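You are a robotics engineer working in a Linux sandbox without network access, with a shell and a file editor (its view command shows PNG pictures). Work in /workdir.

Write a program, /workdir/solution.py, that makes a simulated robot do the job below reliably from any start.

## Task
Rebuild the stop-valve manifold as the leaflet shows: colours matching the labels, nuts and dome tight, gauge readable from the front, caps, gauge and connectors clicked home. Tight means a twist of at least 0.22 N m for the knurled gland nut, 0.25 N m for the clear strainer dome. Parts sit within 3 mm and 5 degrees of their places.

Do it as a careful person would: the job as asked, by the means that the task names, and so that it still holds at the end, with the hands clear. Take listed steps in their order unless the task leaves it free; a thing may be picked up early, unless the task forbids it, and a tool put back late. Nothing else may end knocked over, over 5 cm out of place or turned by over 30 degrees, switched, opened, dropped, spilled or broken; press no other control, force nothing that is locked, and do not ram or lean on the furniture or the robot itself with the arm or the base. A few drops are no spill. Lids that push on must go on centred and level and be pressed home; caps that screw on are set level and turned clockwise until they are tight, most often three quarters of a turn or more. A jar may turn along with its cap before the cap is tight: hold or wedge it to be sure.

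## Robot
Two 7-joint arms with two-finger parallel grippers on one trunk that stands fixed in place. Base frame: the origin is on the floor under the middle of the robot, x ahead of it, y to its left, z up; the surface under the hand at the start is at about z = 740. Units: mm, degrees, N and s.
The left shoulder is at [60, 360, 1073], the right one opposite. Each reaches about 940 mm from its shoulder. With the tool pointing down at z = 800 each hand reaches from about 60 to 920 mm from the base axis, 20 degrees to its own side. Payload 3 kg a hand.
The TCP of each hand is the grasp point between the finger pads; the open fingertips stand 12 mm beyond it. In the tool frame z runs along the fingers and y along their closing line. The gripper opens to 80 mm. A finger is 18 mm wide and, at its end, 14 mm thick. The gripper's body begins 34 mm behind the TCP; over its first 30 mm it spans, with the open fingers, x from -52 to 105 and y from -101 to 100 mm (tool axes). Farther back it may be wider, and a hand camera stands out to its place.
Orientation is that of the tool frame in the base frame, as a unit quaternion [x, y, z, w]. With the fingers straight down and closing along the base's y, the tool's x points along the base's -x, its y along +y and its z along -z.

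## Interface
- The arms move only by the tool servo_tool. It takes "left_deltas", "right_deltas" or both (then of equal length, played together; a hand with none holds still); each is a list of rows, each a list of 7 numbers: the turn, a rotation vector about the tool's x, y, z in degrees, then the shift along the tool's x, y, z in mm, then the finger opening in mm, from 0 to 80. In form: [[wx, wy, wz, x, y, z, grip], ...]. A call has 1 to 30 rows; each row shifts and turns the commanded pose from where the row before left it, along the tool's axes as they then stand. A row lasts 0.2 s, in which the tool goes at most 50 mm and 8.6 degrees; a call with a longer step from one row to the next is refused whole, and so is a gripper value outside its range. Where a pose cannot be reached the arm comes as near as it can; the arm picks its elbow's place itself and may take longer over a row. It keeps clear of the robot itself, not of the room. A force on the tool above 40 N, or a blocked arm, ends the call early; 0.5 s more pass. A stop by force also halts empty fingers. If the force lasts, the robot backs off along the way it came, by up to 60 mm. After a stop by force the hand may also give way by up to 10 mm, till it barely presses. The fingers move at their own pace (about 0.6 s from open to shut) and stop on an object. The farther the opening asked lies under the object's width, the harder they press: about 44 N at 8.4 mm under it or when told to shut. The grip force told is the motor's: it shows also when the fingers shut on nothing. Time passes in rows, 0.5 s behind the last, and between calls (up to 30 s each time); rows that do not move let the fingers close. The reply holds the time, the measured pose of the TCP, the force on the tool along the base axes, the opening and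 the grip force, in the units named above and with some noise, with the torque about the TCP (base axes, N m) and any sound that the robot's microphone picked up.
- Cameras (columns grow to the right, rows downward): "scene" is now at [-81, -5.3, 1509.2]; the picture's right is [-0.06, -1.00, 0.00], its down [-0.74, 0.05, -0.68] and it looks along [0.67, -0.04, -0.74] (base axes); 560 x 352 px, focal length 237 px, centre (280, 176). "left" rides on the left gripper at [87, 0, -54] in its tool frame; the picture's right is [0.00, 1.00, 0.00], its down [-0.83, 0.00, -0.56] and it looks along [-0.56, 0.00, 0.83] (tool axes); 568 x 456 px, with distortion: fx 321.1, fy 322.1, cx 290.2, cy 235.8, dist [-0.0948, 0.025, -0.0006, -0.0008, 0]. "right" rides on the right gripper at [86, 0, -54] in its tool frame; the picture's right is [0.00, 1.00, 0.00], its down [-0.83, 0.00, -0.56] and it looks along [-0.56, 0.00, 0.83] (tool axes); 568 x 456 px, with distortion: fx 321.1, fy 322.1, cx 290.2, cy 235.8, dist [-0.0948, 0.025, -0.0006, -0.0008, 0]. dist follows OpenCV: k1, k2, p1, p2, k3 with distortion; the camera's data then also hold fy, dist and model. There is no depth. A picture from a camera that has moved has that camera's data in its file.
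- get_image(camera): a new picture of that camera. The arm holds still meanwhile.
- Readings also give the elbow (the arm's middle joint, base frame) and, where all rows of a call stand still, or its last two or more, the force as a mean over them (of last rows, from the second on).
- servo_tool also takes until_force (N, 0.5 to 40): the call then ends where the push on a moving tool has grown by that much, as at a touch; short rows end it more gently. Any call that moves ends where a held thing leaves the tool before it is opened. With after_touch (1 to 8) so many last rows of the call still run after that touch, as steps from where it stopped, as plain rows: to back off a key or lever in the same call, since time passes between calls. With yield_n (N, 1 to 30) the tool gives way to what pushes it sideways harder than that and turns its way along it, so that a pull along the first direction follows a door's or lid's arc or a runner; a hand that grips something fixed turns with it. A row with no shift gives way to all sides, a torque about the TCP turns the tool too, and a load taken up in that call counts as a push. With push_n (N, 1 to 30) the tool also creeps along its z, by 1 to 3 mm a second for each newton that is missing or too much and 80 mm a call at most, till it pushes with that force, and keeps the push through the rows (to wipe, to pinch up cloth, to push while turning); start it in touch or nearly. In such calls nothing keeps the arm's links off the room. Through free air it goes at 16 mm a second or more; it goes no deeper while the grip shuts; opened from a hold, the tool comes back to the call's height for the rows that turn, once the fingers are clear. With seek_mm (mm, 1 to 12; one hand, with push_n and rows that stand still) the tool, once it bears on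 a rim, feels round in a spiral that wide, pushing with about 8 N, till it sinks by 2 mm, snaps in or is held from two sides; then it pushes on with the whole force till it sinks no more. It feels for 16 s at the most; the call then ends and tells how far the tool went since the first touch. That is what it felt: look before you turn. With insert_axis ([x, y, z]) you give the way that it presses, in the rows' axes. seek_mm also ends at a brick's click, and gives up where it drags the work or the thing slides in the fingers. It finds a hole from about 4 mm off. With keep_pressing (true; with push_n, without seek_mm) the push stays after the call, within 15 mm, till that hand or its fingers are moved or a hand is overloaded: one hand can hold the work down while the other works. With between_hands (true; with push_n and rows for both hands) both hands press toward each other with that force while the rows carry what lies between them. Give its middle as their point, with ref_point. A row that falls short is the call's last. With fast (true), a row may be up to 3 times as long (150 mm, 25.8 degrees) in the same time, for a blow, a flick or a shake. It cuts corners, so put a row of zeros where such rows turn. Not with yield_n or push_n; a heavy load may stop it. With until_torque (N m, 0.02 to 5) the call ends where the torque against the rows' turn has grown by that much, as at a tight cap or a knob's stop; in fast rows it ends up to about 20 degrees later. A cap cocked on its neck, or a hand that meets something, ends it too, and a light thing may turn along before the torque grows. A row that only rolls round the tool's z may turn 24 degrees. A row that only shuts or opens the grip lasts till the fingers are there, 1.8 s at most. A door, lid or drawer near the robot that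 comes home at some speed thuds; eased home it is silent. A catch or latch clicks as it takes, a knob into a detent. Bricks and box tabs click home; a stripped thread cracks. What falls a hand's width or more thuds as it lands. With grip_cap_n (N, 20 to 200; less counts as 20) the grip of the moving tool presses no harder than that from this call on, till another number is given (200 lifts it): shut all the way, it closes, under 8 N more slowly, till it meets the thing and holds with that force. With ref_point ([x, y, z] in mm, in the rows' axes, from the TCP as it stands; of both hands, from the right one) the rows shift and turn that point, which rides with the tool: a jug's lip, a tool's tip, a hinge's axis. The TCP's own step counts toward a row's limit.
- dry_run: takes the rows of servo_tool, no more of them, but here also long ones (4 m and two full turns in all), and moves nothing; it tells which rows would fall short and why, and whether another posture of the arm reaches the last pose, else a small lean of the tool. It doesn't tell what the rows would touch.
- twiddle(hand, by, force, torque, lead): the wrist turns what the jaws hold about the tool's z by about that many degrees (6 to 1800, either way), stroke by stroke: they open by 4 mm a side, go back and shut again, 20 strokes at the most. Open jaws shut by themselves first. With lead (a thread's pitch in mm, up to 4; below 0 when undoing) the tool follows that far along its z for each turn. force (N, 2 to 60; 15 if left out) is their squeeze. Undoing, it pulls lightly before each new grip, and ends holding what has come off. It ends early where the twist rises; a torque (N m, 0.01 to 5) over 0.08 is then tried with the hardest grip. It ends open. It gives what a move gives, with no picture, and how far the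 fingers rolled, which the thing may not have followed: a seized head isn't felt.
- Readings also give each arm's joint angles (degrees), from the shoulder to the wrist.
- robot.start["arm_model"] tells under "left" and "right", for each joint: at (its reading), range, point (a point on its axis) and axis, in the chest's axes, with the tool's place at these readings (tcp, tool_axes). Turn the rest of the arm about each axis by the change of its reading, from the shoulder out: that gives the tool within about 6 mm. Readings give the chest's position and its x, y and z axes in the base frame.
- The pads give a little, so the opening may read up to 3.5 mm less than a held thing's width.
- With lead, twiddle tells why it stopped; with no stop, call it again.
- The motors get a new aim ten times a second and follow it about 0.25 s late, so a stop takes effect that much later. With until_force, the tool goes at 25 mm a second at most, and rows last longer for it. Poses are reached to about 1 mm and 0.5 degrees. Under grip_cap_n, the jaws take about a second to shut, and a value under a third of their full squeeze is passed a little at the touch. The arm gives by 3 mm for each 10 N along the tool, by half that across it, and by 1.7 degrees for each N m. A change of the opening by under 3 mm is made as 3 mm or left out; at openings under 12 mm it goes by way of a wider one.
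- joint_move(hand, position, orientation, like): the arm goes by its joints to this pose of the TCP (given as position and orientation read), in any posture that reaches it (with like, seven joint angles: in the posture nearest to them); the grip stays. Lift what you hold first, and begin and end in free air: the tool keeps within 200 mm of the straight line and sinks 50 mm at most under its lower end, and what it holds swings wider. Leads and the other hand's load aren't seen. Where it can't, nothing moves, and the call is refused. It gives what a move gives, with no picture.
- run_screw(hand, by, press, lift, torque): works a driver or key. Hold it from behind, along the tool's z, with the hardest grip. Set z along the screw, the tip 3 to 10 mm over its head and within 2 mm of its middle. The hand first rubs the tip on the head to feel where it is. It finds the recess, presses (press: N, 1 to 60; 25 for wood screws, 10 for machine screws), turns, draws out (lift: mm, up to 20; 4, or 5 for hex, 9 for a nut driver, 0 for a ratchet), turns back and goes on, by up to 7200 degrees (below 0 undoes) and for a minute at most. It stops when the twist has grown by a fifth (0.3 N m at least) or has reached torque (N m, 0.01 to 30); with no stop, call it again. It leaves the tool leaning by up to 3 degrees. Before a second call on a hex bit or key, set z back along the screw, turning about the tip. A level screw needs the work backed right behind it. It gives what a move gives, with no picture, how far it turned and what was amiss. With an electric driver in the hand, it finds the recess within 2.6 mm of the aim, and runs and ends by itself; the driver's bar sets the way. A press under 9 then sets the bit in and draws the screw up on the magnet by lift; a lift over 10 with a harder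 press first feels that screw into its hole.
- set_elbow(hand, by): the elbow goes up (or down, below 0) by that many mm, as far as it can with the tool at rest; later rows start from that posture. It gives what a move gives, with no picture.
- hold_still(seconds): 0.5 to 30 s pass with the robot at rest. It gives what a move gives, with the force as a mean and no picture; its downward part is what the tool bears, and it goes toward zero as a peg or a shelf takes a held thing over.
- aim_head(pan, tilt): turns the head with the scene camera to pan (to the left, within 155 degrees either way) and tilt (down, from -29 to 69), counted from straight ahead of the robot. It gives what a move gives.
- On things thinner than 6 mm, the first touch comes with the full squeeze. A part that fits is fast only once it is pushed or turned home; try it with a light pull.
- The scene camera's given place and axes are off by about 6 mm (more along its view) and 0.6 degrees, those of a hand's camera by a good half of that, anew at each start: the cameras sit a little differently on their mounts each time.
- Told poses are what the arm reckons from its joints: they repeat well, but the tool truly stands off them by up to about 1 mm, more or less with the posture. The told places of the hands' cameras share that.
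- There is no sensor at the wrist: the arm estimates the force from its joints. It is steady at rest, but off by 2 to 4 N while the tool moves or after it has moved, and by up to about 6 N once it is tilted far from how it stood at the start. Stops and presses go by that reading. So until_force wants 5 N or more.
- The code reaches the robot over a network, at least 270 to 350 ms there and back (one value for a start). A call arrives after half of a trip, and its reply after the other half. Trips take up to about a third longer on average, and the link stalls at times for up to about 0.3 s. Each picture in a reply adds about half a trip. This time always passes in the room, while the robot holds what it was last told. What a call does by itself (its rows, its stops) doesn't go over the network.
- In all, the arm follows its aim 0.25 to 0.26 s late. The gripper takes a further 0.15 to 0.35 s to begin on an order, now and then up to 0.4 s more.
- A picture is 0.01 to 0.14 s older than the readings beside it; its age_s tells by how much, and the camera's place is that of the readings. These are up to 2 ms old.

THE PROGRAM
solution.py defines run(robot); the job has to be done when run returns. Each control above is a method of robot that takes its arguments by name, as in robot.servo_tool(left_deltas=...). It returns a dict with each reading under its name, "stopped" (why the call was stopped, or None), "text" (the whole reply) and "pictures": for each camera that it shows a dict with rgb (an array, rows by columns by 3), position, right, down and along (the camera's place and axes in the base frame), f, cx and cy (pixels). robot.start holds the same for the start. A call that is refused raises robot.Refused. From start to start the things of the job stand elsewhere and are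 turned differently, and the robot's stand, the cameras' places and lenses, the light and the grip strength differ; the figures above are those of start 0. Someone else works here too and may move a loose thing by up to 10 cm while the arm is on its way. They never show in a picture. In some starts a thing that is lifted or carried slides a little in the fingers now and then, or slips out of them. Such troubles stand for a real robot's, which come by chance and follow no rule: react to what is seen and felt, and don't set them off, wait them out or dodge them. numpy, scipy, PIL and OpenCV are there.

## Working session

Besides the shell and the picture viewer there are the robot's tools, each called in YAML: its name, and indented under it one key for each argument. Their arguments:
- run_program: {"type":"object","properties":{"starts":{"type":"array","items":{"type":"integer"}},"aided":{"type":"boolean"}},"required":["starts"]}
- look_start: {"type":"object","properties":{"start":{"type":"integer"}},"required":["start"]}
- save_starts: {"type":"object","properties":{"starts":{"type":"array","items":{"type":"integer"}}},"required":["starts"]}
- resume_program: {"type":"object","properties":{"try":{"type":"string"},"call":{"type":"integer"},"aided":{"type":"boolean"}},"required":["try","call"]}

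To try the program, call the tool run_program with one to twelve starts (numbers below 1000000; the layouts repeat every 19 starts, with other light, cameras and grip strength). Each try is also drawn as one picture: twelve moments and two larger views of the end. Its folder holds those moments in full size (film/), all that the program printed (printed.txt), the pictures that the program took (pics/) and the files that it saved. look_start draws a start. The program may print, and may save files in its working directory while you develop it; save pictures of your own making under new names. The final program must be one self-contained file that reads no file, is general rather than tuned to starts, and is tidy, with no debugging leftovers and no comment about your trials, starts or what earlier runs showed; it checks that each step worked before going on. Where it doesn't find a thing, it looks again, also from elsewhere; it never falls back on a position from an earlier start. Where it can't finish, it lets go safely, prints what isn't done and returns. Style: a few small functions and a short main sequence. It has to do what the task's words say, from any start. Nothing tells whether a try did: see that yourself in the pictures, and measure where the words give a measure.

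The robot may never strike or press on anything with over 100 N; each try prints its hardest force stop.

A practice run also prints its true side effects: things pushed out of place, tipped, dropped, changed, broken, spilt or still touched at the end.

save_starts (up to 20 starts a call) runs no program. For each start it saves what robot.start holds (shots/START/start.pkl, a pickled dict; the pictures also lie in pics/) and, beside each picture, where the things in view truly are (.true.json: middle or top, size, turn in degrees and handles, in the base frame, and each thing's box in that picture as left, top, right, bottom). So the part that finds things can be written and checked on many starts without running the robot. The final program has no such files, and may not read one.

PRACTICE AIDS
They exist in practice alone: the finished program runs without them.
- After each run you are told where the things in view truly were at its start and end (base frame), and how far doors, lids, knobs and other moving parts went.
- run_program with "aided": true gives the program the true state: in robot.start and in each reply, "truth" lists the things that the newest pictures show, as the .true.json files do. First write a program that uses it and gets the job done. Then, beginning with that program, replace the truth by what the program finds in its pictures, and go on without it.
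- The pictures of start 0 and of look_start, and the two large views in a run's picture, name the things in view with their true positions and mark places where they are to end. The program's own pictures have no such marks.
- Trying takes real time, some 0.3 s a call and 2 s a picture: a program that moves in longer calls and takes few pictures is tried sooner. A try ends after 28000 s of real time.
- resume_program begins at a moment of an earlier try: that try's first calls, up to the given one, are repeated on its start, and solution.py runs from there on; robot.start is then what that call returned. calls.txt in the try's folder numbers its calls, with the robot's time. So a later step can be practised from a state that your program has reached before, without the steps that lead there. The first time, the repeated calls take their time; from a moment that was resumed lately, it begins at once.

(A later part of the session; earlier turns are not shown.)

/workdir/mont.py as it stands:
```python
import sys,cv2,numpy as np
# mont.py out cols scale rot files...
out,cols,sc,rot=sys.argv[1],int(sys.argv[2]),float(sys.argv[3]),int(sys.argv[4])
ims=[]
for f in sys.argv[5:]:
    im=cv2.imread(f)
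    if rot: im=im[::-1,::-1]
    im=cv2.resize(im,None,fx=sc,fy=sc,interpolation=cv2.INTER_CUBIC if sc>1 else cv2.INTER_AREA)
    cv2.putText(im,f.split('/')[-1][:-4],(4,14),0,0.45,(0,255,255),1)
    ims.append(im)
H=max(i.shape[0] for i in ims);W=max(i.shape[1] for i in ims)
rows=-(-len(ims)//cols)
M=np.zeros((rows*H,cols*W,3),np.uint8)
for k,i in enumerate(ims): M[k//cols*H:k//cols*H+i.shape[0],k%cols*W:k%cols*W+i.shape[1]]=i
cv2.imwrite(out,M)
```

View /workdir/pics/m1.png

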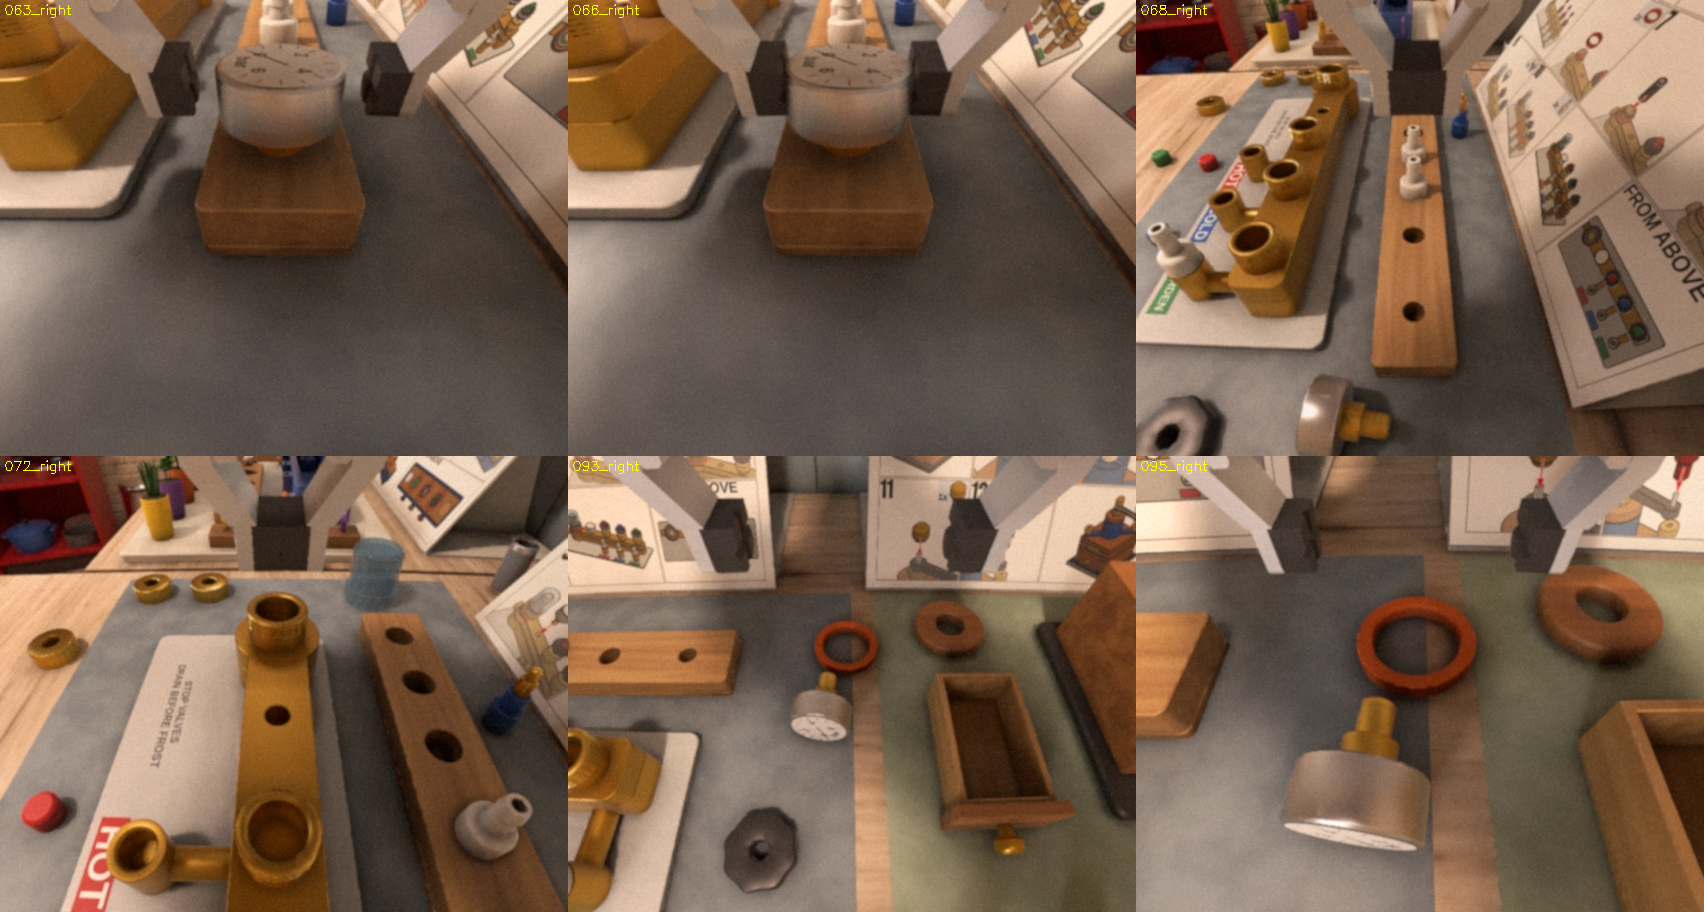

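```bash
cd /workdir && cat > solution.py <<'EOF'
import numpy as np, pickle
from scipy.spatial.transform import Rotation as Rot
DOWN=np.diag([-1.,1,-1])
def attitude(yaw,tilt=0,roll=0): return Rot.from_euler('ZYX',[yaw,-tilt,roll],degrees=True).as_matrix()@DOWN
class Arm:
    def __init__(s,robot,h): s.r=robot; s.h=h; s.read(robot.start); s.g=80
    def read(s,rep):
        s.rep=rep; s.p=np.array(rep[s.h+'_position'],float); s.R=Rot.from_quat(rep[s.h+'_orientation']).as_matrix()
    def go(s,p,R):
        p=np.array(p,float)
        for k in range(2):
            rv=Rot.from_matrix(s.R.T@R).as_rotvec(degrees=True)
            n=int(max(1,np.ceil(np.linalg.norm(p-s.p)/45),np.ceil(np.linalg.norm(rv)/8)))
            rows=[[*(rv/n),*((s.R@Rot.from_rotvec(rv*i/n,degrees=True).as_matrix()).T@(p-s.p)/n),s.g] for i in range(n)]+[[0]*6+[s.g]]*2
            s.read(s.r.servo_tool(**{s.h+'_deltas':[[float(v) for v in r] for r in rows]}))
            if np.linalg.norm(p-s.p)<3: break
        else: print('short',s.h,p,s.p,s.rep['stopped'])
def run(robot):
    L=Arm(robot,'left'); R=Arm(robot,'right'); log=[]
    def snap(A):
        rep=robot.get_image(camera=A.h)
        pic={k:v for k,v in rep['pictures'][A.h].items() if k!='rgb'}
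        log.append(dict(hand=A.h,pos=A.p,rot=A.R,gap=A.rep[A.h+'_finger_gap'],joints=A.rep[A.h+'_joint angles'],elbow=A.rep[A.h+'_elbow'],truth=rep.get('truth'),pic=pic))
    R.go([400,-420,1080],DOWN)
    for A,s in ((L,1),(R,-1)):
        for y in (350,280,210,140,70,0): A.go([410,s*y,1030],DOWN); snap(A)
        for y in (0,70,140,210,280,350): A.go([700,s*y,1030],DOWN); snap(A)
        for p,yaw,tilt,roll in (((700,s*150,980),-s*70,0,0),((720,s*100,960),-s*35,-10,0),((600,s*60,960),0,-25,0),((600,s*60,930),0,15,0),((600,0,980),s*60,0,0),((600,s*60,980),0,0,-s*20)):
            A.go(p,attitude(yaw,tilt,roll)); snap(A)
        A.go([400,s*420,1080],DOWN)
    rep=robot.get_image(camera='scene')
    pickle.dump(dict(log=log,model=robot.start['arm_model'],scene_truth=rep.get('truth')),open('survey.pkl','wb'))
EOF
```

```text
(no output)
```

run_program:
  starts: [0,3]
  aided: true

```text
start 0: the program ran to its end; ended at 102 s after 76 calls; force stops 0; side effects: none; picture: runs/010_start0/film.png
truly, at the start (base frame, mm): red valve cartridge middle [514.0, -95.0, 767.0], turned -82.0 degrees; black handwheel middle [500.0, -278.0, 746.0], turned 137.0 degrees; blue valve cartridge middle [854.0, 127.0, 767.0], turned -119.0 degrees; black handwheel middle [665.0, -189.0, 746.0], turned -126.0 degrees; green valve cartridge middle [468.0, -3.0, 767.0], turned 99.0 degrees; black handwheel middle [460.0, -71.0, 746.0], turned -93.0 degrees; orange sealing ring middle [818.0, -240.0, 744.0], turned 17.0 degrees; gauze strainer middle [949.0, 304.0, 768.0], turned -41.0 degrees; knurled gland nut middle [514.0, 197.0, 747.0], turned -106.0 degrees; red index cap middle [574.0, 63.0, 747.0], turned -85.0 degrees; white hose connector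 middle [798.0, 48.0, 771.0], turned -90.0 degrees; knurled gland nut middle [574.0, 289.0, 747.0], turned -91.0 degrees; blue index cap middle [576.0, -41.0, 747.0], turned -85.0 degrees; white hose connector middle [798.0, -2.0, 771.0], turned -90.0 degrees; knurled gland nut middle [633.0, 290.0, 747.0], turned -81.0 degrees; green index cap middle [511.0, 74.0, 747.0], turned -108.0 degrees
truly, at the end (base frame, mm): red valve cartridge middle [514.0, -95.0, 767.0], turned -82.0 degrees; black handwheel middle [500.0, -278.0, 746.0], turned 137.0 degrees; blue valve cartridge middle [854.0, 127.0, 767.0], turned -119.0 degrees; black handwheel middle [665.0, -189.0, 746.0], turned -126.0 degrees; green valve cartridge middle [468.0, -3.0, 767.0], turned 99.0 degrees; black handwheel middle [460.0, -71.0, 746.0], turned -93.0 degrees; orange sealing ring middle [818.0, -240.0, 744.0], turned 17.0 degrees; gauze strainer middle [949.0, 304.0, 768.0], turned -41.0 degrees; knurled gland nut middle [514.0, 197.0, 747.0], turned -106.0 degrees; red index cap middle [574.0, 63.0, 747.0], turned -85.0 degrees; white hose connector middle [798.0, 48.0, 771.0], turned -90.0 degrees; knurled gland nut middle [574.0, 289.0, 747.0], turned -91.0 degrees; blue index cap middle [576.0, -41.0, 747.0], turned -85.0 degrees; white hose connector middle [798.0, -2.0, 771.0], turned -90.0 degrees; knurled gland nut middle [633.0, 290.0, 747.0], turned -81.0 degrees; green index cap middle [511.0, 74.0, 747.0], turned -108.0 degrees

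start 3: the program ran to its end; ended at 104 s after 76 calls; force stops 0; side effects: none; picture: runs/010_start3/film.png
truly, at the start (base frame, mm): red valve cartridge middle [698.0, 168.0, 767.0], turned 93.0 degrees; black handwheel middle [549.0, -253.0, 746.0], turned -175.0 degrees; blue valve cartridge middle [450.0, 173.0, 767.0], turned 6.0 degrees; black handwheel middle [616.0, -325.0, 746.0], turned -80.0 degrees; green valve cartridge middle [494.0, -76.0, 767.0], turned 48.0 degrees; black handwheel middle [688.0, -306.0, 746.0], turned -90.0 degrees; orange sealing ring middle [780.0, -341.0, 744.0], turned -76.0 degrees; gauze strainer middle [505.0, -33.0, 768.0], turned -92.0 degrees; knurled gland nut middle [571.0, 182.0, 747.0], turned -86.0 degrees; red index cap middle [560.0, -73.0, 747.0], turned -97.0 degrees; white hose connector middle [846.0, -55.0, 771.0], turned -90.0 degrees; knurled gland nut middle [512.0, 68.0, 747.0], turned -81.0 degrees; blue index cap middle [525.0, 10.0, 747.0], turned -106.0 degrees; white hose connector middle [846.0, -105.0, 771.0], turned -90.0 degrees; knurled gland nut middle [751.0, 160.0, 747.0], turned 29.0 degrees; green index cap middle [565.0, 15.0, 747.0], turned -73.0 degrees
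truly, at the end (base frame, mm): red valve cartridge middle [698.0, 168.0, 767.0], turned 93.0 degrees; black handwheel middle [549.0, -253.0, 746.0], turned -175.0 degrees; blue valve cartridge middle [450.0, 173.0, 767.0], turned 6.0 degrees; black handwheel middle [616.0, -325.0, 746.0], turned -80.0 degrees; green valve cartridge middle [494.0, -76.0, 767.0], turned 48.0 degrees; black handwheel middle [688.0, -306.0, 746.0], turned -90.0 degrees; orange sealing ring middle [780.0, -341.0, 744.0], turned -76.0 degrees; gauze strainer middle [505.0, -33.0, 768.0], turned -92.0 degrees; knurled gland nut middle [571.0, 182.0, 747.0], turned -86.0 degrees; red index cap middle [560.0, -73.0, 747.0], turned -97.0 degrees; white hose connector middle [846.0, -55.0, 771.0], turned -90.0 degrees; knurled gland nut middle [512.0, 68.0, 747.0], turned -81.0 degrees; blue index cap middle [525.0, 10.0, 747.0], turned -106.0 degrees; white hose connector middle [846.0, -105.0, 771.0], turned -90.0 degrees; knurled gland nut middle [751.0, 160.0, 747.0], turned 29.0 degrees; green index cap middle [565.0, 15.0, 747.0], turned -73.0 degrees
```

```bash
cd /workdir; ls runs/010_start3; cat runs/010_start3/printed.txt; python3 mont.py pics/m1.png 6 0.55 1 $(ls runs/010_start3/pics/*_left.png | tail -n +2) $(ls runs/010_start3/pics/*_right.png | tail -n +2)
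```

```text
calls.txt
film
film.png
pics
printed.txt
solution.py
survey.pkl
```

View /workdir/pics/m1.png

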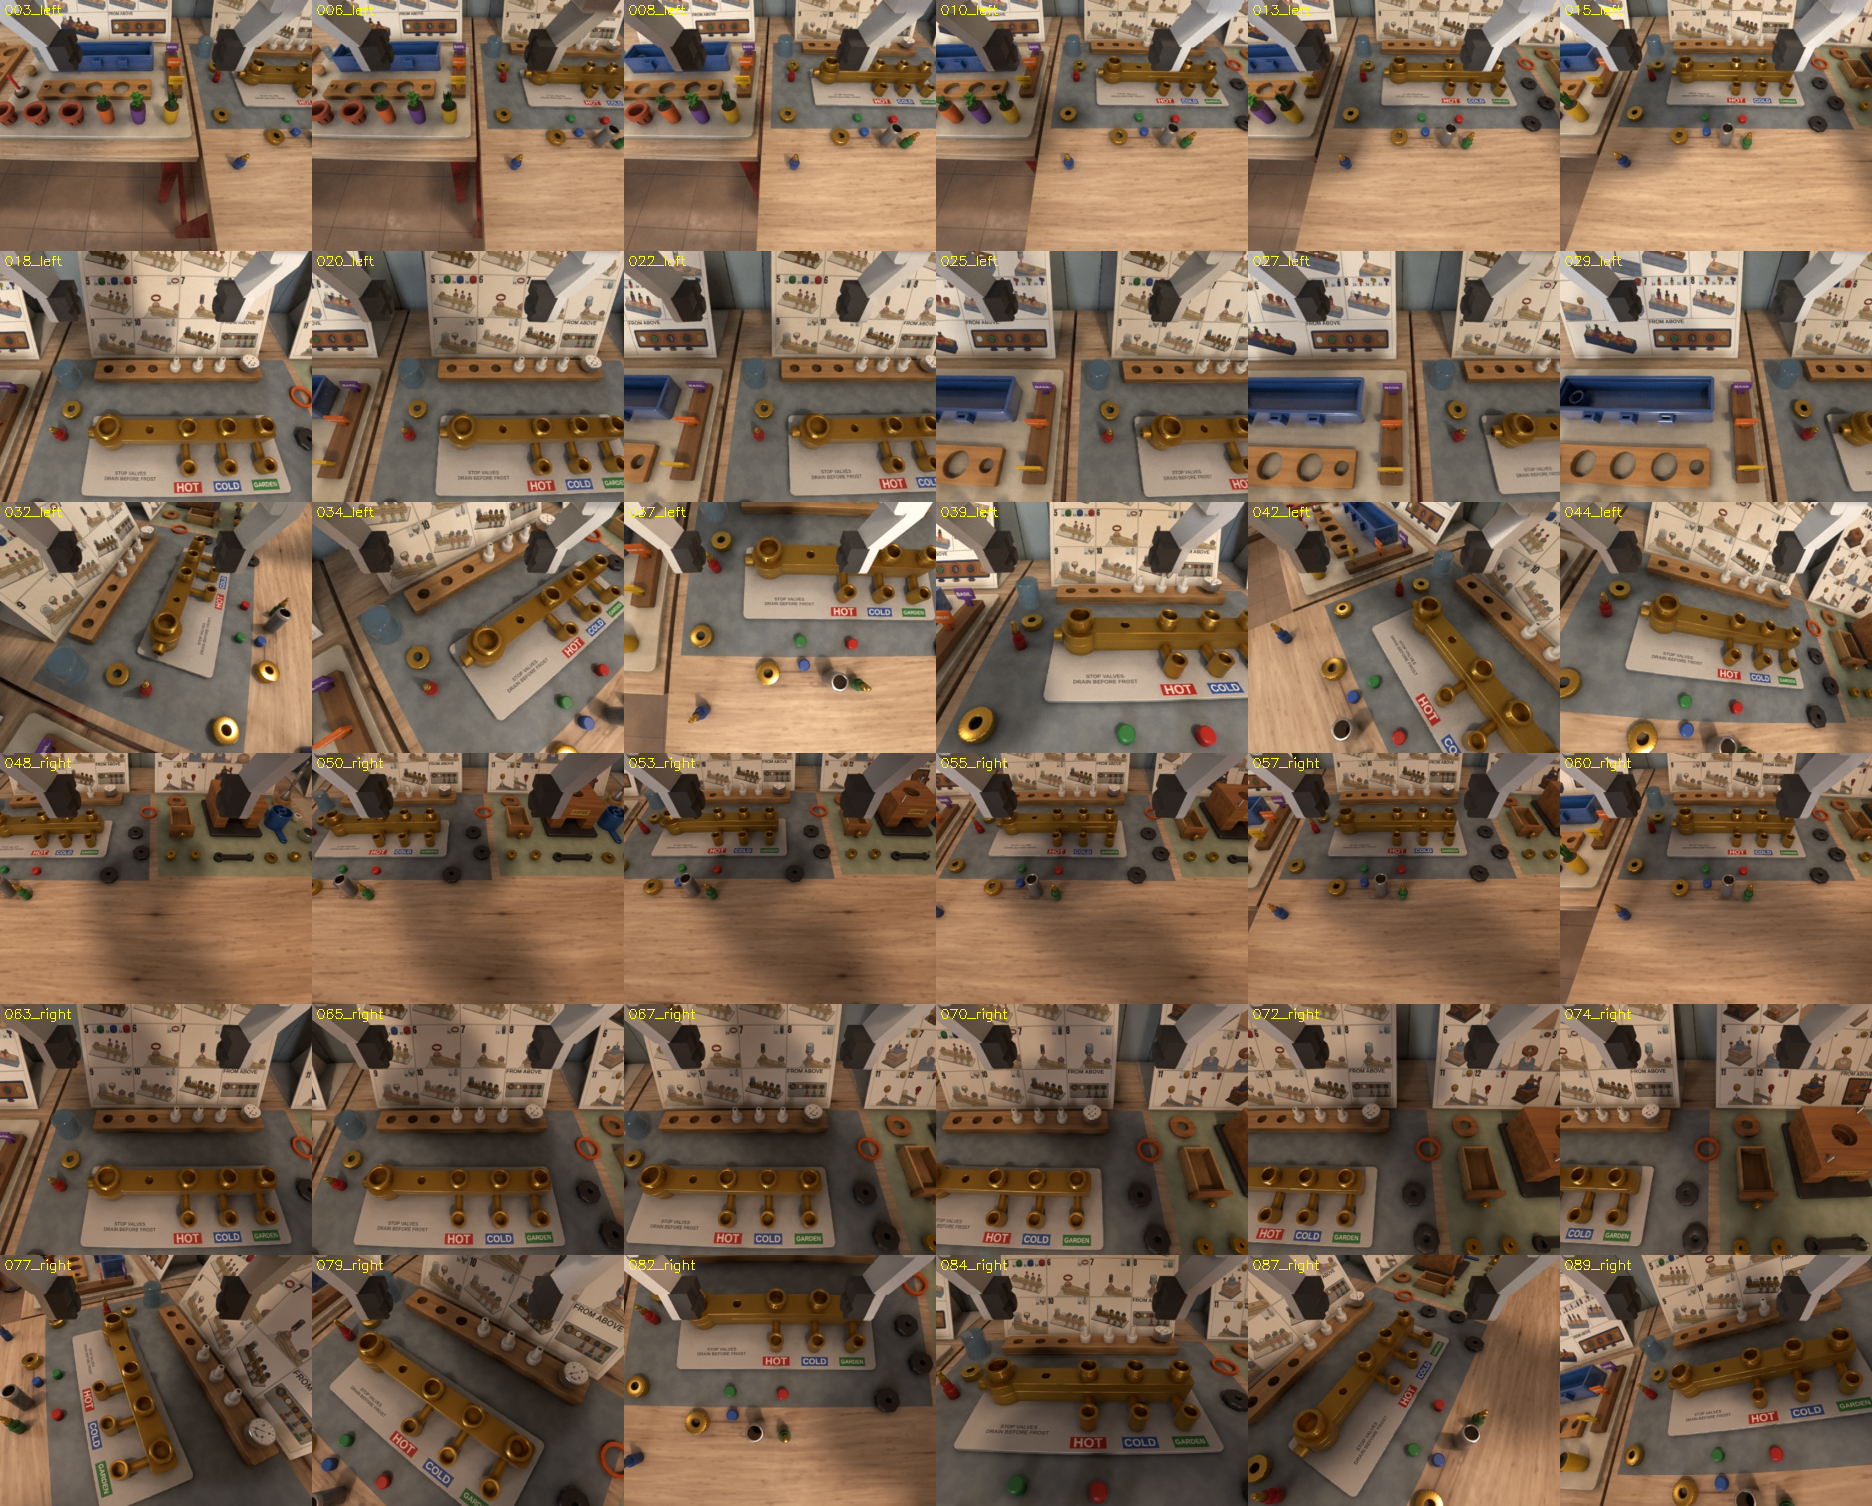

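run_program:
  starts: [1,2,4,5,6,7,8,9,10]
  aided: true

```text
start 1: the program ran to its end; ended at 104 s after 76 calls; force stops 0; side effects: none; picture: runs/011_start1/film.png
truly, at the start (base frame, mm): red valve cartridge middle [482.0, -28.0, 767.0], turned 58.0 degrees; black handwheel middle [534.0, -224.0, 746.0], turned -142.0 degrees; blue valve cartridge middle [691.0, 175.0, 767.0], turned 93.0 degrees; black handwheel middle [725.0, -342.0, 746.0], turned -175.0 degrees; green valve cartridge middle [847.0, -6.0, 767.0], turned 22.0 degrees; black handwheel middle [448.0, -91.0, 746.0], turned 34.0 degrees; orange sealing ring middle [819.0, -322.0, 744.0], turned -91.0 degrees; gauze strainer middle [446.0, 126.0, 768.0], turned 11.0 degrees; knurled gland nut middle [521.0, 192.0, 747.0], turned -71.0 degrees; red index cap middle [521.0, -110.0, 747.0], turned -112.0 degrees; white hose connector middle [785.0, -35.0, 771.0], turned -90.0 degrees; knurled gland nut middle [616.0, 177.0, 747.0], turned -73.0 degrees; blue index cap middle [574.0, -166.0, 747.0], turned -102.0 degrees; white hose connector middle [785.0, -85.0, 771.0], turned -90.0 degrees; knurled gland nut middle [751.0, 199.0, 747.0], turned -96.0 degrees; green index cap middle [544.0, -1.0, 747.0], turned -92.0 degrees
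truly, at the end (base frame, mm): red valve cartridge middle [482.0, -28.0, 767.0], turned 58.0 degrees; black handwheel middle [534.0, -224.0, 746.0], turned -142.0 degrees; blue valve cartridge middle [691.0, 175.0, 767.0], turned 93.0 degrees; black handwheel middle [725.0, -342.0, 746.0], turned -175.0 degrees; green valve cartridge middle [847.0, -6.0, 767.0], turned 22.0 degrees; black handwheel middle [448.0, -91.0, 746.0], turned 34.0 degrees; orange sealing ring middle [819.0, -322.0, 744.0], turned -91.0 degrees; gauze strainer middle [446.0, 126.0, 768.0], turned 11.0 degrees; knurled gland nut middle [521.0, 192.0, 747.0], turned -71.0 degrees; red index cap middle [521.0, -110.0, 747.0], turned -112.0 degrees; white hose connector middle [785.0, -35.0, 771.0], turned -90.0 degrees; knurled gland nut middle [616.0, 177.0, 747.0], turned -73.0 degrees; blue index cap middle [574.0, -166.0, 747.0], turned -102.0 degrees; white hose connector middle [785.0, -85.0, 771.0], turned -90.0 degrees; knurled gland nut middle [751.0, 199.0, 747.0], turned -96.0 degrees; green index cap middle [544.0, -1.0, 747.0], turned -92.0 degrees

start 2: the program ran to its end; ended at 100 s after 76 calls; force stops 0; side effects: none; picture: runs/011_start2/film.png
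truly, at the start (base frame, mm): red valve cartridge middle [430.0, 124.0, 767.0], turned 92.0 degrees; black handwheel middle [490.0, -233.0, 746.0], turned 172.0 degrees; blue valve cartridge middle [791.0, 33.0, 767.0], turned -171.0 degrees; black handwheel middle [356.0, -227.0, 746.0], turned -38.0 degrees; green valve cartridge middle [797.0, 207.0, 767.0], turned 108.0 degrees; black handwheel middle [657.0, -356.0, 746.0], turned -87.0 degrees; orange sealing ring middle [737.0, -323.0, 744.0], turned -85.0 degrees; gauze strainer middle [470.0, -94.0, 768.0], turned 111.0 degrees; knurled gland nut middle [479.0, 154.0, 747.0], turned -97.0 degrees; red index cap middle [521.0, -63.0, 747.0], turned 106.0 degrees; white hose connector middle [735.0, -65.0, 771.0], turned -90.0 degrees; knurled gland nut middle [579.0, 177.0, 747.0], turned -94.0 degrees; white hose connector middle [735.0, -115.0, 771.0], turned -90.0 degrees; knurled gland nut middle [659.0, 156.0, 747.0], turned -95.0 degrees; green index cap middle [506.0, 64.0, 747.0], turned 105.0 degrees; white hose connector middle [736.0, -165.0, 771.0], turned -90.0 degrees
truly, at the end (base frame, mm): red valve cartridge middle [430.0, 124.0, 767.0], turned 92.0 degrees; black handwheel middle [490.0, -233.0, 746.0], turned 172.0 degrees; blue valve cartridge middle [791.0, 33.0, 767.0], turned -171.0 degrees; black handwheel middle [356.0, -227.0, 746.0], turned -38.0 degrees; green valve cartridge middle [797.0, 207.0, 767.0], turned 108.0 degrees; black handwheel middle [657.0, -356.0, 746.0], turned -87.0 degrees; orange sealing ring middle [737.0, -323.0, 744.0], turned -85.0 degrees; gauze strainer middle [470.0, -94.0, 768.0], turned 111.0 degrees; knurled gland nut middle [479.0, 154.0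, 747.0], turned -97.0 degrees; red index cap middle [521.0, -63.0, 747.0], turned 106.0 degrees; white hose connector middle [735.0, -65.0, 771.0], turned -90.0 degrees; knurled gland nut middle [579.0, 177.0, 747.0], turned -94.0 degrees; blue index cap middle [482.0, -155.0, 747.0], turned -123.0 degrees; white hose connector middle [735.0, -115.0, 771.0], turned -90.0 degrees; knurled gland nut middle [659.0, 156.0, 747.0], turned -95.0 degrees; green index cap middle [506.0, 64.0, 747.0], turned 105.0 degrees

start 4: the program ran to its end; ended at 106 s after 76 calls; force stops 0; side effects: none; picture: runs/011_start4/film.png
truly, at the start (base frame, mm): red valve cartridge middle [732.0, 178.0, 767.0], turned 145.0 degrees; black handwheel middle [426.0, -186.0, 746.0], turned 178.0 degrees; blue valve cartridge middle [467.0, -33.0, 767.0], turned 35.0 degrees; black handwheel middle [613.0, -335.0, 746.0], turned 53.0 degrees; green valve cartridge middle [807.0, 123.0, 767.0], turned 156.0 degrees; black handwheel middle [501.0, -204.0, 746.0], turned 76.0 degrees; orange sealing ring middle [725.0, -351.0, 744.0], turned 83.0 degrees; gauze strainer middle [506.0, 61.0, 768.0], turned 23.0 degrees; knurled gland nut middle [510.0, 157.0, 747.0], turned -93.0 degrees; red index cap middle [474.0, -101.0, 747.0], turned -105.0 degrees; white hose connector middle [750.0, -48.0, 771.0], turned -89.0 degrees; knurled gland nut middle [601.0, 163.0, 747.0], turned -77.0 degrees; blue index cap middle [527.0, -56.0, 747.0], turned -92.0 degrees; white hose connector middle [751.0, -98.0, 771.0], turned -89.0 degrees; knurled gland nut middle [674.0, 161.0, 747.0], turned -74.0 degrees; green index cap middle [518.0, 2.0, 747.0], turned -56.0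 degrees
truly, at the end (base frame, mm): red valve cartridge middle [732.0, 178.0, 767.0], turned 145.0 degrees; black handwheel middle [426.0, -186.0, 746.0], turned 178.0 degrees; blue valve cartridge middle [467.0, -33.0, 767.0], turned 35.0 degrees; black handwheel middle [613.0, -335.0, 746.0], turned 53.0 degrees; green valve cartridge middle [807.0, 123.0, 767.0], turned 156.0 degrees; black handwheel middle [501.0, -204.0, 746.0], turned 76.0 degrees; orange sealing ring middle [725.0, -351.0, 744.0], turned 83.0 degrees; gauze strainer middle [506.0, 61.0, 768.0], turned 23.0 degrees; knurled gland nut middle [510.0, 157.0, 747.0], turned -93.0 degrees; red index cap middle [474.0, -101.0, 747.0], turned -105.0 degrees; white hose connector middle [750.0, -48.0, 771.0], turned -89.0 degrees; knurled gland nut middle [601.0, 163.0, 747.0], turned -77.0 degrees; blue index cap middle [527.0, -56.0, 747.0], turned -92.0 degrees; white hose connector middle [751.0, -98.0, 771.0], turned -89.0 degrees; knurled gland nut middle [674.0, 161.0, 747.0], turned -74.0 degrees; green index cap middle [518.0, 2.0, 747.0], turned -56.0 degrees

start 5: the program ran to its end; ended at 101 s after 76 calls; force stops 0; side effects: none; picture: runs/011_start5/film.png
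truly, at the start (base frame, mm): red valve cartridge middle [717.0, -358.0, 767.0], turned 178.0 degrees; black handwheel middle [415.0, -230.0, 746.0], turned -88.0 degrees; blue valve cartridge middle [752.0, 195.0, 767.0], turned -8.0 degrees; black handwheel middle [647.0, -288.0, 746.0], turned -9.0 degrees; green valve cartridge middle [474.0, 9.0, 767.0], turned 71.0 degrees; black handwheel middle [486.0, -219.0, 746.0], turned -164.0 degrees; orange sealing ring middle [755.0, -274.0, 744.0], turned 89.0 degrees; gauze strainer middle [473.0, 73.0, 768.0], turned -53.0 degrees; knurled gland nut middle [535.0, 186.0, 747.0], turned -99.0 degrees; red index cap middle [494.0, -64.0, 747.0], turned -76.0 degrees; white hose connector middle [731.0, -25.0, 771.0], turned -90.0 degrees; knurled gland nut middle [603.0, 170.0, 747.0], turned -87.0 degrees; blue index cap middle [504.0, -126.0, 747.0], turned 179.0 degrees; white hose connector middle [732.0, -75.0, 771.0], turned -90.0 degrees; knurled gland nut middle [667.0, 173.0, 747.0], turned -88.0 degrees; green index cap middle [522.0, 5.0, 747.0], turned -86.0 degrees
truly, at the end (base frame, mm): red valve cartridge middle [717.0, -358.0, 767.0], turned 178.0 degrees; black handwheel middle [415.0, -230.0, 746.0], turned -88.0 degrees; blue valve cartridge middle [752.0, 195.0, 767.0], turned -8.0 degrees; black handwheel middle [647.0, -288.0, 746.0], turned -9.0 degrees; green valve cartridge middle [474.0, 9.0, 767.0], turned 71.0 degrees; black handwheel middle [486.0, -219.0, 746.0], turned -164.0 degrees; orange sealing ring middle [755.0, -274.0, 744.0], turned 89.0 degrees; gauze strainer middle [473.0, 73.0, 768.0], turned -53.0 degrees; knurled gland nut middle [535.0, 186.0, 747.0], turned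 -99.0 degrees; red index cap middle [494.0, -64.0, 747.0], turned -76.0 degrees; white hose connector middle [731.0, -25.0, 771.0], turned -90.0 degrees; knurled gland nut middle [603.0, 170.0, 747.0], turned -87.0 degrees; blue index cap middle [504.0, -126.0, 747.0], turned 179.0 degrees; white hose connector middle [732.0, -75.0, 771.0], turned -90.0 degrees; knurled gland nut middle [667.0, 173.0, 747.0], turned -88.0 degrees; green index cap middle [522.0, 5.0, 747.0], turned -86.0 degrees

start 6: the program ran to its end; ended at 101 s after 76 calls; force stops 0; side effects: none; picture: runs/011_start6/film.png
truly, at the start (base frame, mm): red valve cartridge middle [919.0, 285.0, 767.0], turned -143.0 degrees; black handwheel middle [658.0, -227.0, 746.0], turned 101.0 degrees; blue valve cartridge middle [444.0, 112.0, 767.0], turned -140.0 degrees; black handwheel middle [524.0, -239.0, 746.0], turned 126.0 degrees; green valve cartridge middle [848.0, -116.0, 767.0], turned 105.0 degrees; black handwheel middle [498.0, -33.0, 746.0], turned -93.0 degrees; orange sealing ring middle [795.0, -220.0, 744.0], turned -177.0 degrees; gauze strainer middle [852.0, 213.0, 768.0], turned 141.0 degrees; knurled gland nut middle [510.0, 257.0, 747.0], turned -107.0 degrees; red index cap middle [571.0, 139.0, 747.0], turned -107.0 degrees; white hose connector middle [789.0, 71.0, 771.0], turned -90.0 degrees; knurled gland nut middle [604.0, 279.0, 747.0], turned -69.0 degrees; blue index cap middle [561.0, -44.0, 747.0], turned -97.0 degrees; white hose connector middle [789.0, 21.0, 771.0], turned -90.0 degrees; knurled gland nut middle [717.0, 293.0, 747.0], turned -113.0 degrees; green index cap middle [513.0, 110.0, 747.0], turned -76.0 degrees
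truly, at the end (base frame, mm): red valve cartridge middle [919.0, 285.0, 767.0], turned -143.0 degrees; black handwheel middle [658.0, -227.0, 746.0], turned 101.0 degrees; blue valve cartridge middle [444.0, 112.0, 767.0], turned -140.0 degrees; black handwheel middle [524.0, -239.0, 746.0], turned 126.0 degrees; green valve cartridge middle [848.0, -116.0, 767.0], turned 105.0 degrees; black handwheel middle [498.0, -33.0, 746.0], turned -93.0 degrees; orange sealing ring middle [795.0, -220.0, 744.0], turned -177.0 degrees; gauze strainer middle [852.0, 213.0, 768.0], turned 141.0 degrees; knurled gland nut middle [510.0, 257.0, 747.0], turned -107.0 degrees; red index cap middle [571.0, 139.0, 747.0], turned -107.0 degrees; white hose connector middle [789.0, 71.0, 771.0], turned -90.0 degrees; knurled gland nut middle [604.0, 279.0, 747.0], turned -69.0 degrees; blue index cap middle [561.0, -44.0, 747.0], turned -97.0 degrees; white hose connector middle [789.0, 21.0, 771.0], turned -90.0 degrees; knurled gland nut middle [717.0, 293.0, 747.0], turned -113.0 degrees; green index cap middle [513.0, 110.0, 747.0], turned -76.0 degrees

start 7: the program ran to its end; ended at 104 s after 76 calls; force stops 0; side effects: none; picture: runs/011_start7/film.png
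truly, at the start (base frame, mm): red valve cartridge middle [802.0, 32.0, 767.0], turned -143.0 degrees; black handwheel middle [583.0, -192.0, 746.0], turned 0.0 degrees; blue valve cartridge middle [425.0, 294.0, 767.0], turned -147.0 degrees; black handwheel middle [454.0, 79.0, 746.0], turned 97.0 degrees; green valve cartridge middle [359.0, 155.0, 767.0], turned 46.0 degrees; black handwheel middle [674.0, -230.0, 746.0], turned -82.0 degrees; orange sealing ring middle [799.0, -190.0, 744.0], turned 1.0 degrees; gauze strainer middle [397.0, 211.0, 768.0], turned -140.0 degrees; knurled gland nut middle [483.0, 171.0, 747.0], turned -99.0 degrees; red index cap middle [507.0, 11.0, 747.0], turned -69.0 degrees; white hose connector middle [737.0, 54.0, 771.0], turned -88.0 degrees; knurled gland nut middle [549.0, 300.0, 747.0], turned 18.0 degrees; blue index cap middle [522.0, -75.0, 747.0], turned 54.0 degrees; white hose connector middle [739.0, 4.0, 771.0], turned -88.0 degrees; knurled gland nut middle [729.0, 272.0, 747.0], turned -86.0 degrees; green index cap middle [522.0, 52.0, 747.0], turned -105.0 degrees
truly, at the end (base frame, mm): red valve cartridge middle [802.0, 32.0, 767.0], turned -143.0 degrees; black handwheel middle [583.0, -192.0, 746.0], turned 0.0 degrees; blue valve cartridge middle [425.0, 294.0, 767.0], turned -147.0 degrees; black handwheel middle [454.0, 79.0, 746.0], turned 97.0 degrees; green valve cartridge middle [359.0, 155.0, 767.0], turned 46.0 degrees; black handwheel middle [674.0, -230.0, 746.0], turned -82.0 degrees; orange sealing ring middle [799.0, -190.0, 744.0], turned 1.0 degrees; gauze strainer middle [397.0, 211.0, 768.0], turned -140.0 degrees; knurled gland nut middle [483.0, 171.0, 747.0], turned -99.0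 degrees; red index cap middle [507.0, 11.0, 747.0], turned -69.0 degrees; white hose connector middle [737.0, 54.0, 771.0], turned -88.0 degrees; knurled gland nut middle [549.0, 300.0, 747.0], turned 18.0 degrees; blue index cap middle [522.0, -75.0, 747.0], turned 54.0 degrees; white hose connector middle [739.0, 4.0, 771.0], turned -88.0 degrees; knurled gland nut middle [729.0, 272.0, 747.0], turned -86.0 degrees; green index cap middle [522.0, 52.0, 747.0], turned -105.0 degrees

start 8: the program ran to its end; ended at 103 s after 76 calls; force stops 0; side effects: none; picture: runs/011_start8/film.png
truly, at the start (base frame, mm): red valve cartridge middle [745.0, 157.0, 767.0], turned 176.0 degrees; black handwheel middle [521.0, -256.0, 746.0], turned 15.0 degrees; blue valve cartridge middle [940.0, 176.0, 767.0], turned -68.0 degrees; black handwheel middle [561.0, -343.0, 746.0], turned -35.0 degrees; green valve cartridge middle [848.0, 1.0, 767.0], turned 9.0 degrees; black handwheel middle [640.0, -374.0, 746.0], turned -105.0 degrees; orange sealing ring middle [789.0, -365.0, 744.0], turned -69.0 degrees; gauze strainer middle [806.0, 129.0, 768.0], turned -81.0 degrees; knurled gland nut middle [552.0, 92.0, 747.0], turned -118.0 degrees; red index cap middle [541.0, -5.0, 747.0], turned -9.0 degrees; white hose connector middle [793.0, -92.0, 771.0], turned -92.0 degrees; knurled gland nut middle [652.0, 144.0, 747.0], turned -80.0 degrees; blue index cap middle [511.0, -55.0, 747.0], turned -78.0 degrees; white hose connector middle [792.0, -142.0, 771.0], turned -92.0 degrees; knurled gland nut middle [712.0, 109.0, 747.0], turned -97.0 degrees; green index cap middle [521.0, -105.0, 747.0], turned -17.0 degrees
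truly, at the end (base frame, mm): red valve cartridge middle [745.0, 157.0, 767.0], turned 176.0 degrees; black handwheel middle [521.0, -256.0, 746.0], turned 15.0 degrees; blue valve cartridge middle [940.0, 176.0, 767.0], turned -68.0 degrees; black handwheel middle [561.0, -343.0, 746.0], turned -35.0 degrees; green valve cartridge middle [848.0, 1.0, 767.0], turned 9.0 degrees; black handwheel middle [640.0, -374.0, 746.0], turned -105.0 degrees; orange sealing ring middle [789.0, -365.0, 744.0], turned -69.0 degrees; gauze strainer middle [806.0, 129.0, 768.0], turned -81.0 degrees; knurled gland nut middle [552.0, 92.0, 747.0], turned -118.0 degrees; red index cap middle [541.0, -5.0, 747.0], turned -9.0 degrees; white hose connector middle [793.0, -92.0, 771.0], turned -92.0 degrees; knurled gland nut middle [652.0, 144.0, 747.0], turned -80.0 degrees; blue index cap middle [511.0, -55.0, 747.0], turned -78.0 degrees; white hose connector middle [792.0, -142.0, 771.0], turned -92.0 degrees; knurled gland nut middle [712.0, 109.0, 747.0], turned -97.0 degrees; green index cap middle [521.0, -105.0, 747.0], turned -17.0 degrees

start 9: the program ran to its end; ended at 104 s after 76 calls; force stops 0; side effects: none; picture: runs/011_start9/film.png
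truly, at the start (base frame, mm): red valve cartridge middle [412.0, 51.0, 767.0], turned -151.0 degrees; black handwheel middle [395.0, -253.0, 746.0], turned 142.0 degrees; blue valve cartridge middle [803.0, -162.0, 767.0], turned -177.0 degrees; black handwheel middle [622.0, -336.0, 746.0], turned 91.0 degrees; green valve cartridge middle [472.0, 102.0, 767.0], turned -99.0 degrees; black handwheel middle [704.0, -297.0, 746.0], turned -25.0 degrees; orange sealing ring middle [792.0, -352.0, 744.0], turned -98.0 degrees; gauze strainer middle [880.0, 209.0, 768.0], turned 114.0 degrees; knurled gland nut middle [475.0, 177.0, 747.0], turned -44.0 degrees; red index cap middle [473.0, -54.0, 747.0], turned -111.0 degrees; white hose connector middle [748.0, -52.0, 771.0], turned -90.0 degrees; knurled gland nut middle [574.0, 172.0, 747.0], turned -97.0 degrees; blue index cap middle [511.0, -170.0, 747.0], turned -79.0 degrees; white hose connector middle [748.0, -102.0, 771.0], turned -90.0 degrees; knurled gland nut middle [652.0, 165.0, 747.0], turned -107.0 degrees; green index cap middle [475.0, -124.0, 747.0], turned -101.0 degrees
truly, at the end (base frame, mm): red valve cartridge middle [412.0, 51.0, 767.0], turned -151.0 degrees; black handwheel middle [395.0, -253.0, 746.0], turned 142.0 degrees; blue valve cartridge middle [803.0, -162.0, 767.0], turned -177.0 degrees; black handwheel middle [622.0, -336.0, 746.0], turned 91.0 degrees; green valve cartridge middle [472.0, 102.0, 767.0], turned -99.0 degrees; black handwheel middle [704.0, -297.0, 746.0], turned -25.0 degrees; orange sealing ring middle [792.0, -352.0, 744.0], turned -98.0 degrees; gauze strainer middle [880.0, 209.0, 768.0], turned 114.0 degrees; knurled gland nut middle [475.0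, 177.0, 747.0], turned -44.0 degrees; red index cap middle [473.0, -54.0, 747.0], turned -111.0 degrees; white hose connector middle [748.0, -52.0, 771.0], turned -90.0 degrees; knurled gland nut middle [574.0, 172.0, 747.0], turned -97.0 degrees; blue index cap middle [511.0, -170.0, 747.0], turned -79.0 degrees; white hose connector middle [748.0, -102.0, 771.0], turned -90.0 degrees; knurled gland nut middle [652.0, 165.0, 747.0], turned -107.0 degrees; green index cap middle [475.0, -124.0, 747.0], turned -101.0 degrees

start 10: the program ran to its end; ended at 100 s after 76 calls; force stops 0; side effects: none; picture: runs/011_start10/film.png
truly, at the start (base frame, mm): red valve cartridge middle [844.0, -141.0, 767.0], turned 1.0 degrees; black handwheel middle [541.0, -421.0, 746.0], turned -76.0 degrees; blue valve cartridge middle [849.0, 3.0, 767.0], turned -37.0 degrees; black handwheel middle [508.0, -326.0, 746.0], turned -75.0 degrees; green valve cartridge middle [844.0, -48.0, 767.0], turned 51.0 degrees; black handwheel middle [468.0, -173.0, 746.0], turned 73.0 degrees; orange sealing ring middle [638.0, -352.0, 744.0], turned -99.0 degrees; gauze strainer middle [586.0, 132.0, 768.0], turned 110.0 degrees; knurled gland nut middle [480.0, 31.0, 747.0], turned 17.0 degrees; red index cap middle [557.0, -115.0, 747.0], turned 86.0 degrees; white hose connector middle [788.0, -103.0, 771.0], turned -90.0 degrees; knurled gland nut middle [651.0, 116.0, 747.0], turned -70.0 degrees; blue index cap middle [567.0, -203.0, 747.0], turned -66.0 degrees; white hose connector middle [788.0, -153.0, 771.0], turned -90.0 degrees; knurled gland nut middle [737.0, 126.0, 747.0], turned -64.0 degrees; green index cap middle [553.0, 2.0, 747.0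], turned -74.0 degrees
truly, at the end (base frame, mm): red valve cartridge middle [844.0, -141.0, 767.0], turned 1.0 degrees; black handwheel middle [541.0, -421.0, 746.0], turned -76.0 degrees; blue valve cartridge middle [849.0, 3.0, 767.0], turned -37.0 degrees; black handwheel middle [508.0, -326.0, 746.0], turned -75.0 degrees; green valve cartridge middle [844.0, -48.0, 767.0], turned 51.0 degrees; black handwheel middle [468.0, -173.0, 746.0], turned 73.0 degrees; orange sealing ring middle [638.0, -352.0, 744.0], turned -99.0 degrees; gauze strainer middle [586.0, 132.0, 768.0], turned 110.0 degrees; knurled gland nut middle [480.0, 31.0, 747.0], turned 17.0 degrees; red index cap middle [557.0, -115.0, 747.0], turned 86.0 degrees; white hose connector middle [788.0, -103.0, 771.0], turned -90.0 degrees; knurled gland nut middle [651.0, 116.0, 747.0], turned -70.0 degrees; blue index cap middle [567.0, -203.0, 747.0], turned -66.0 degrees; white hose connector middle [788.0, -153.0, 771.0], turned -90.0 degrees; knurled gland nut middle [737.0, 126.0, 747.0], turned -64.0 degrees; green index cap middle [553.0, 2.0, 747.0], turned -74.0 degrees
```

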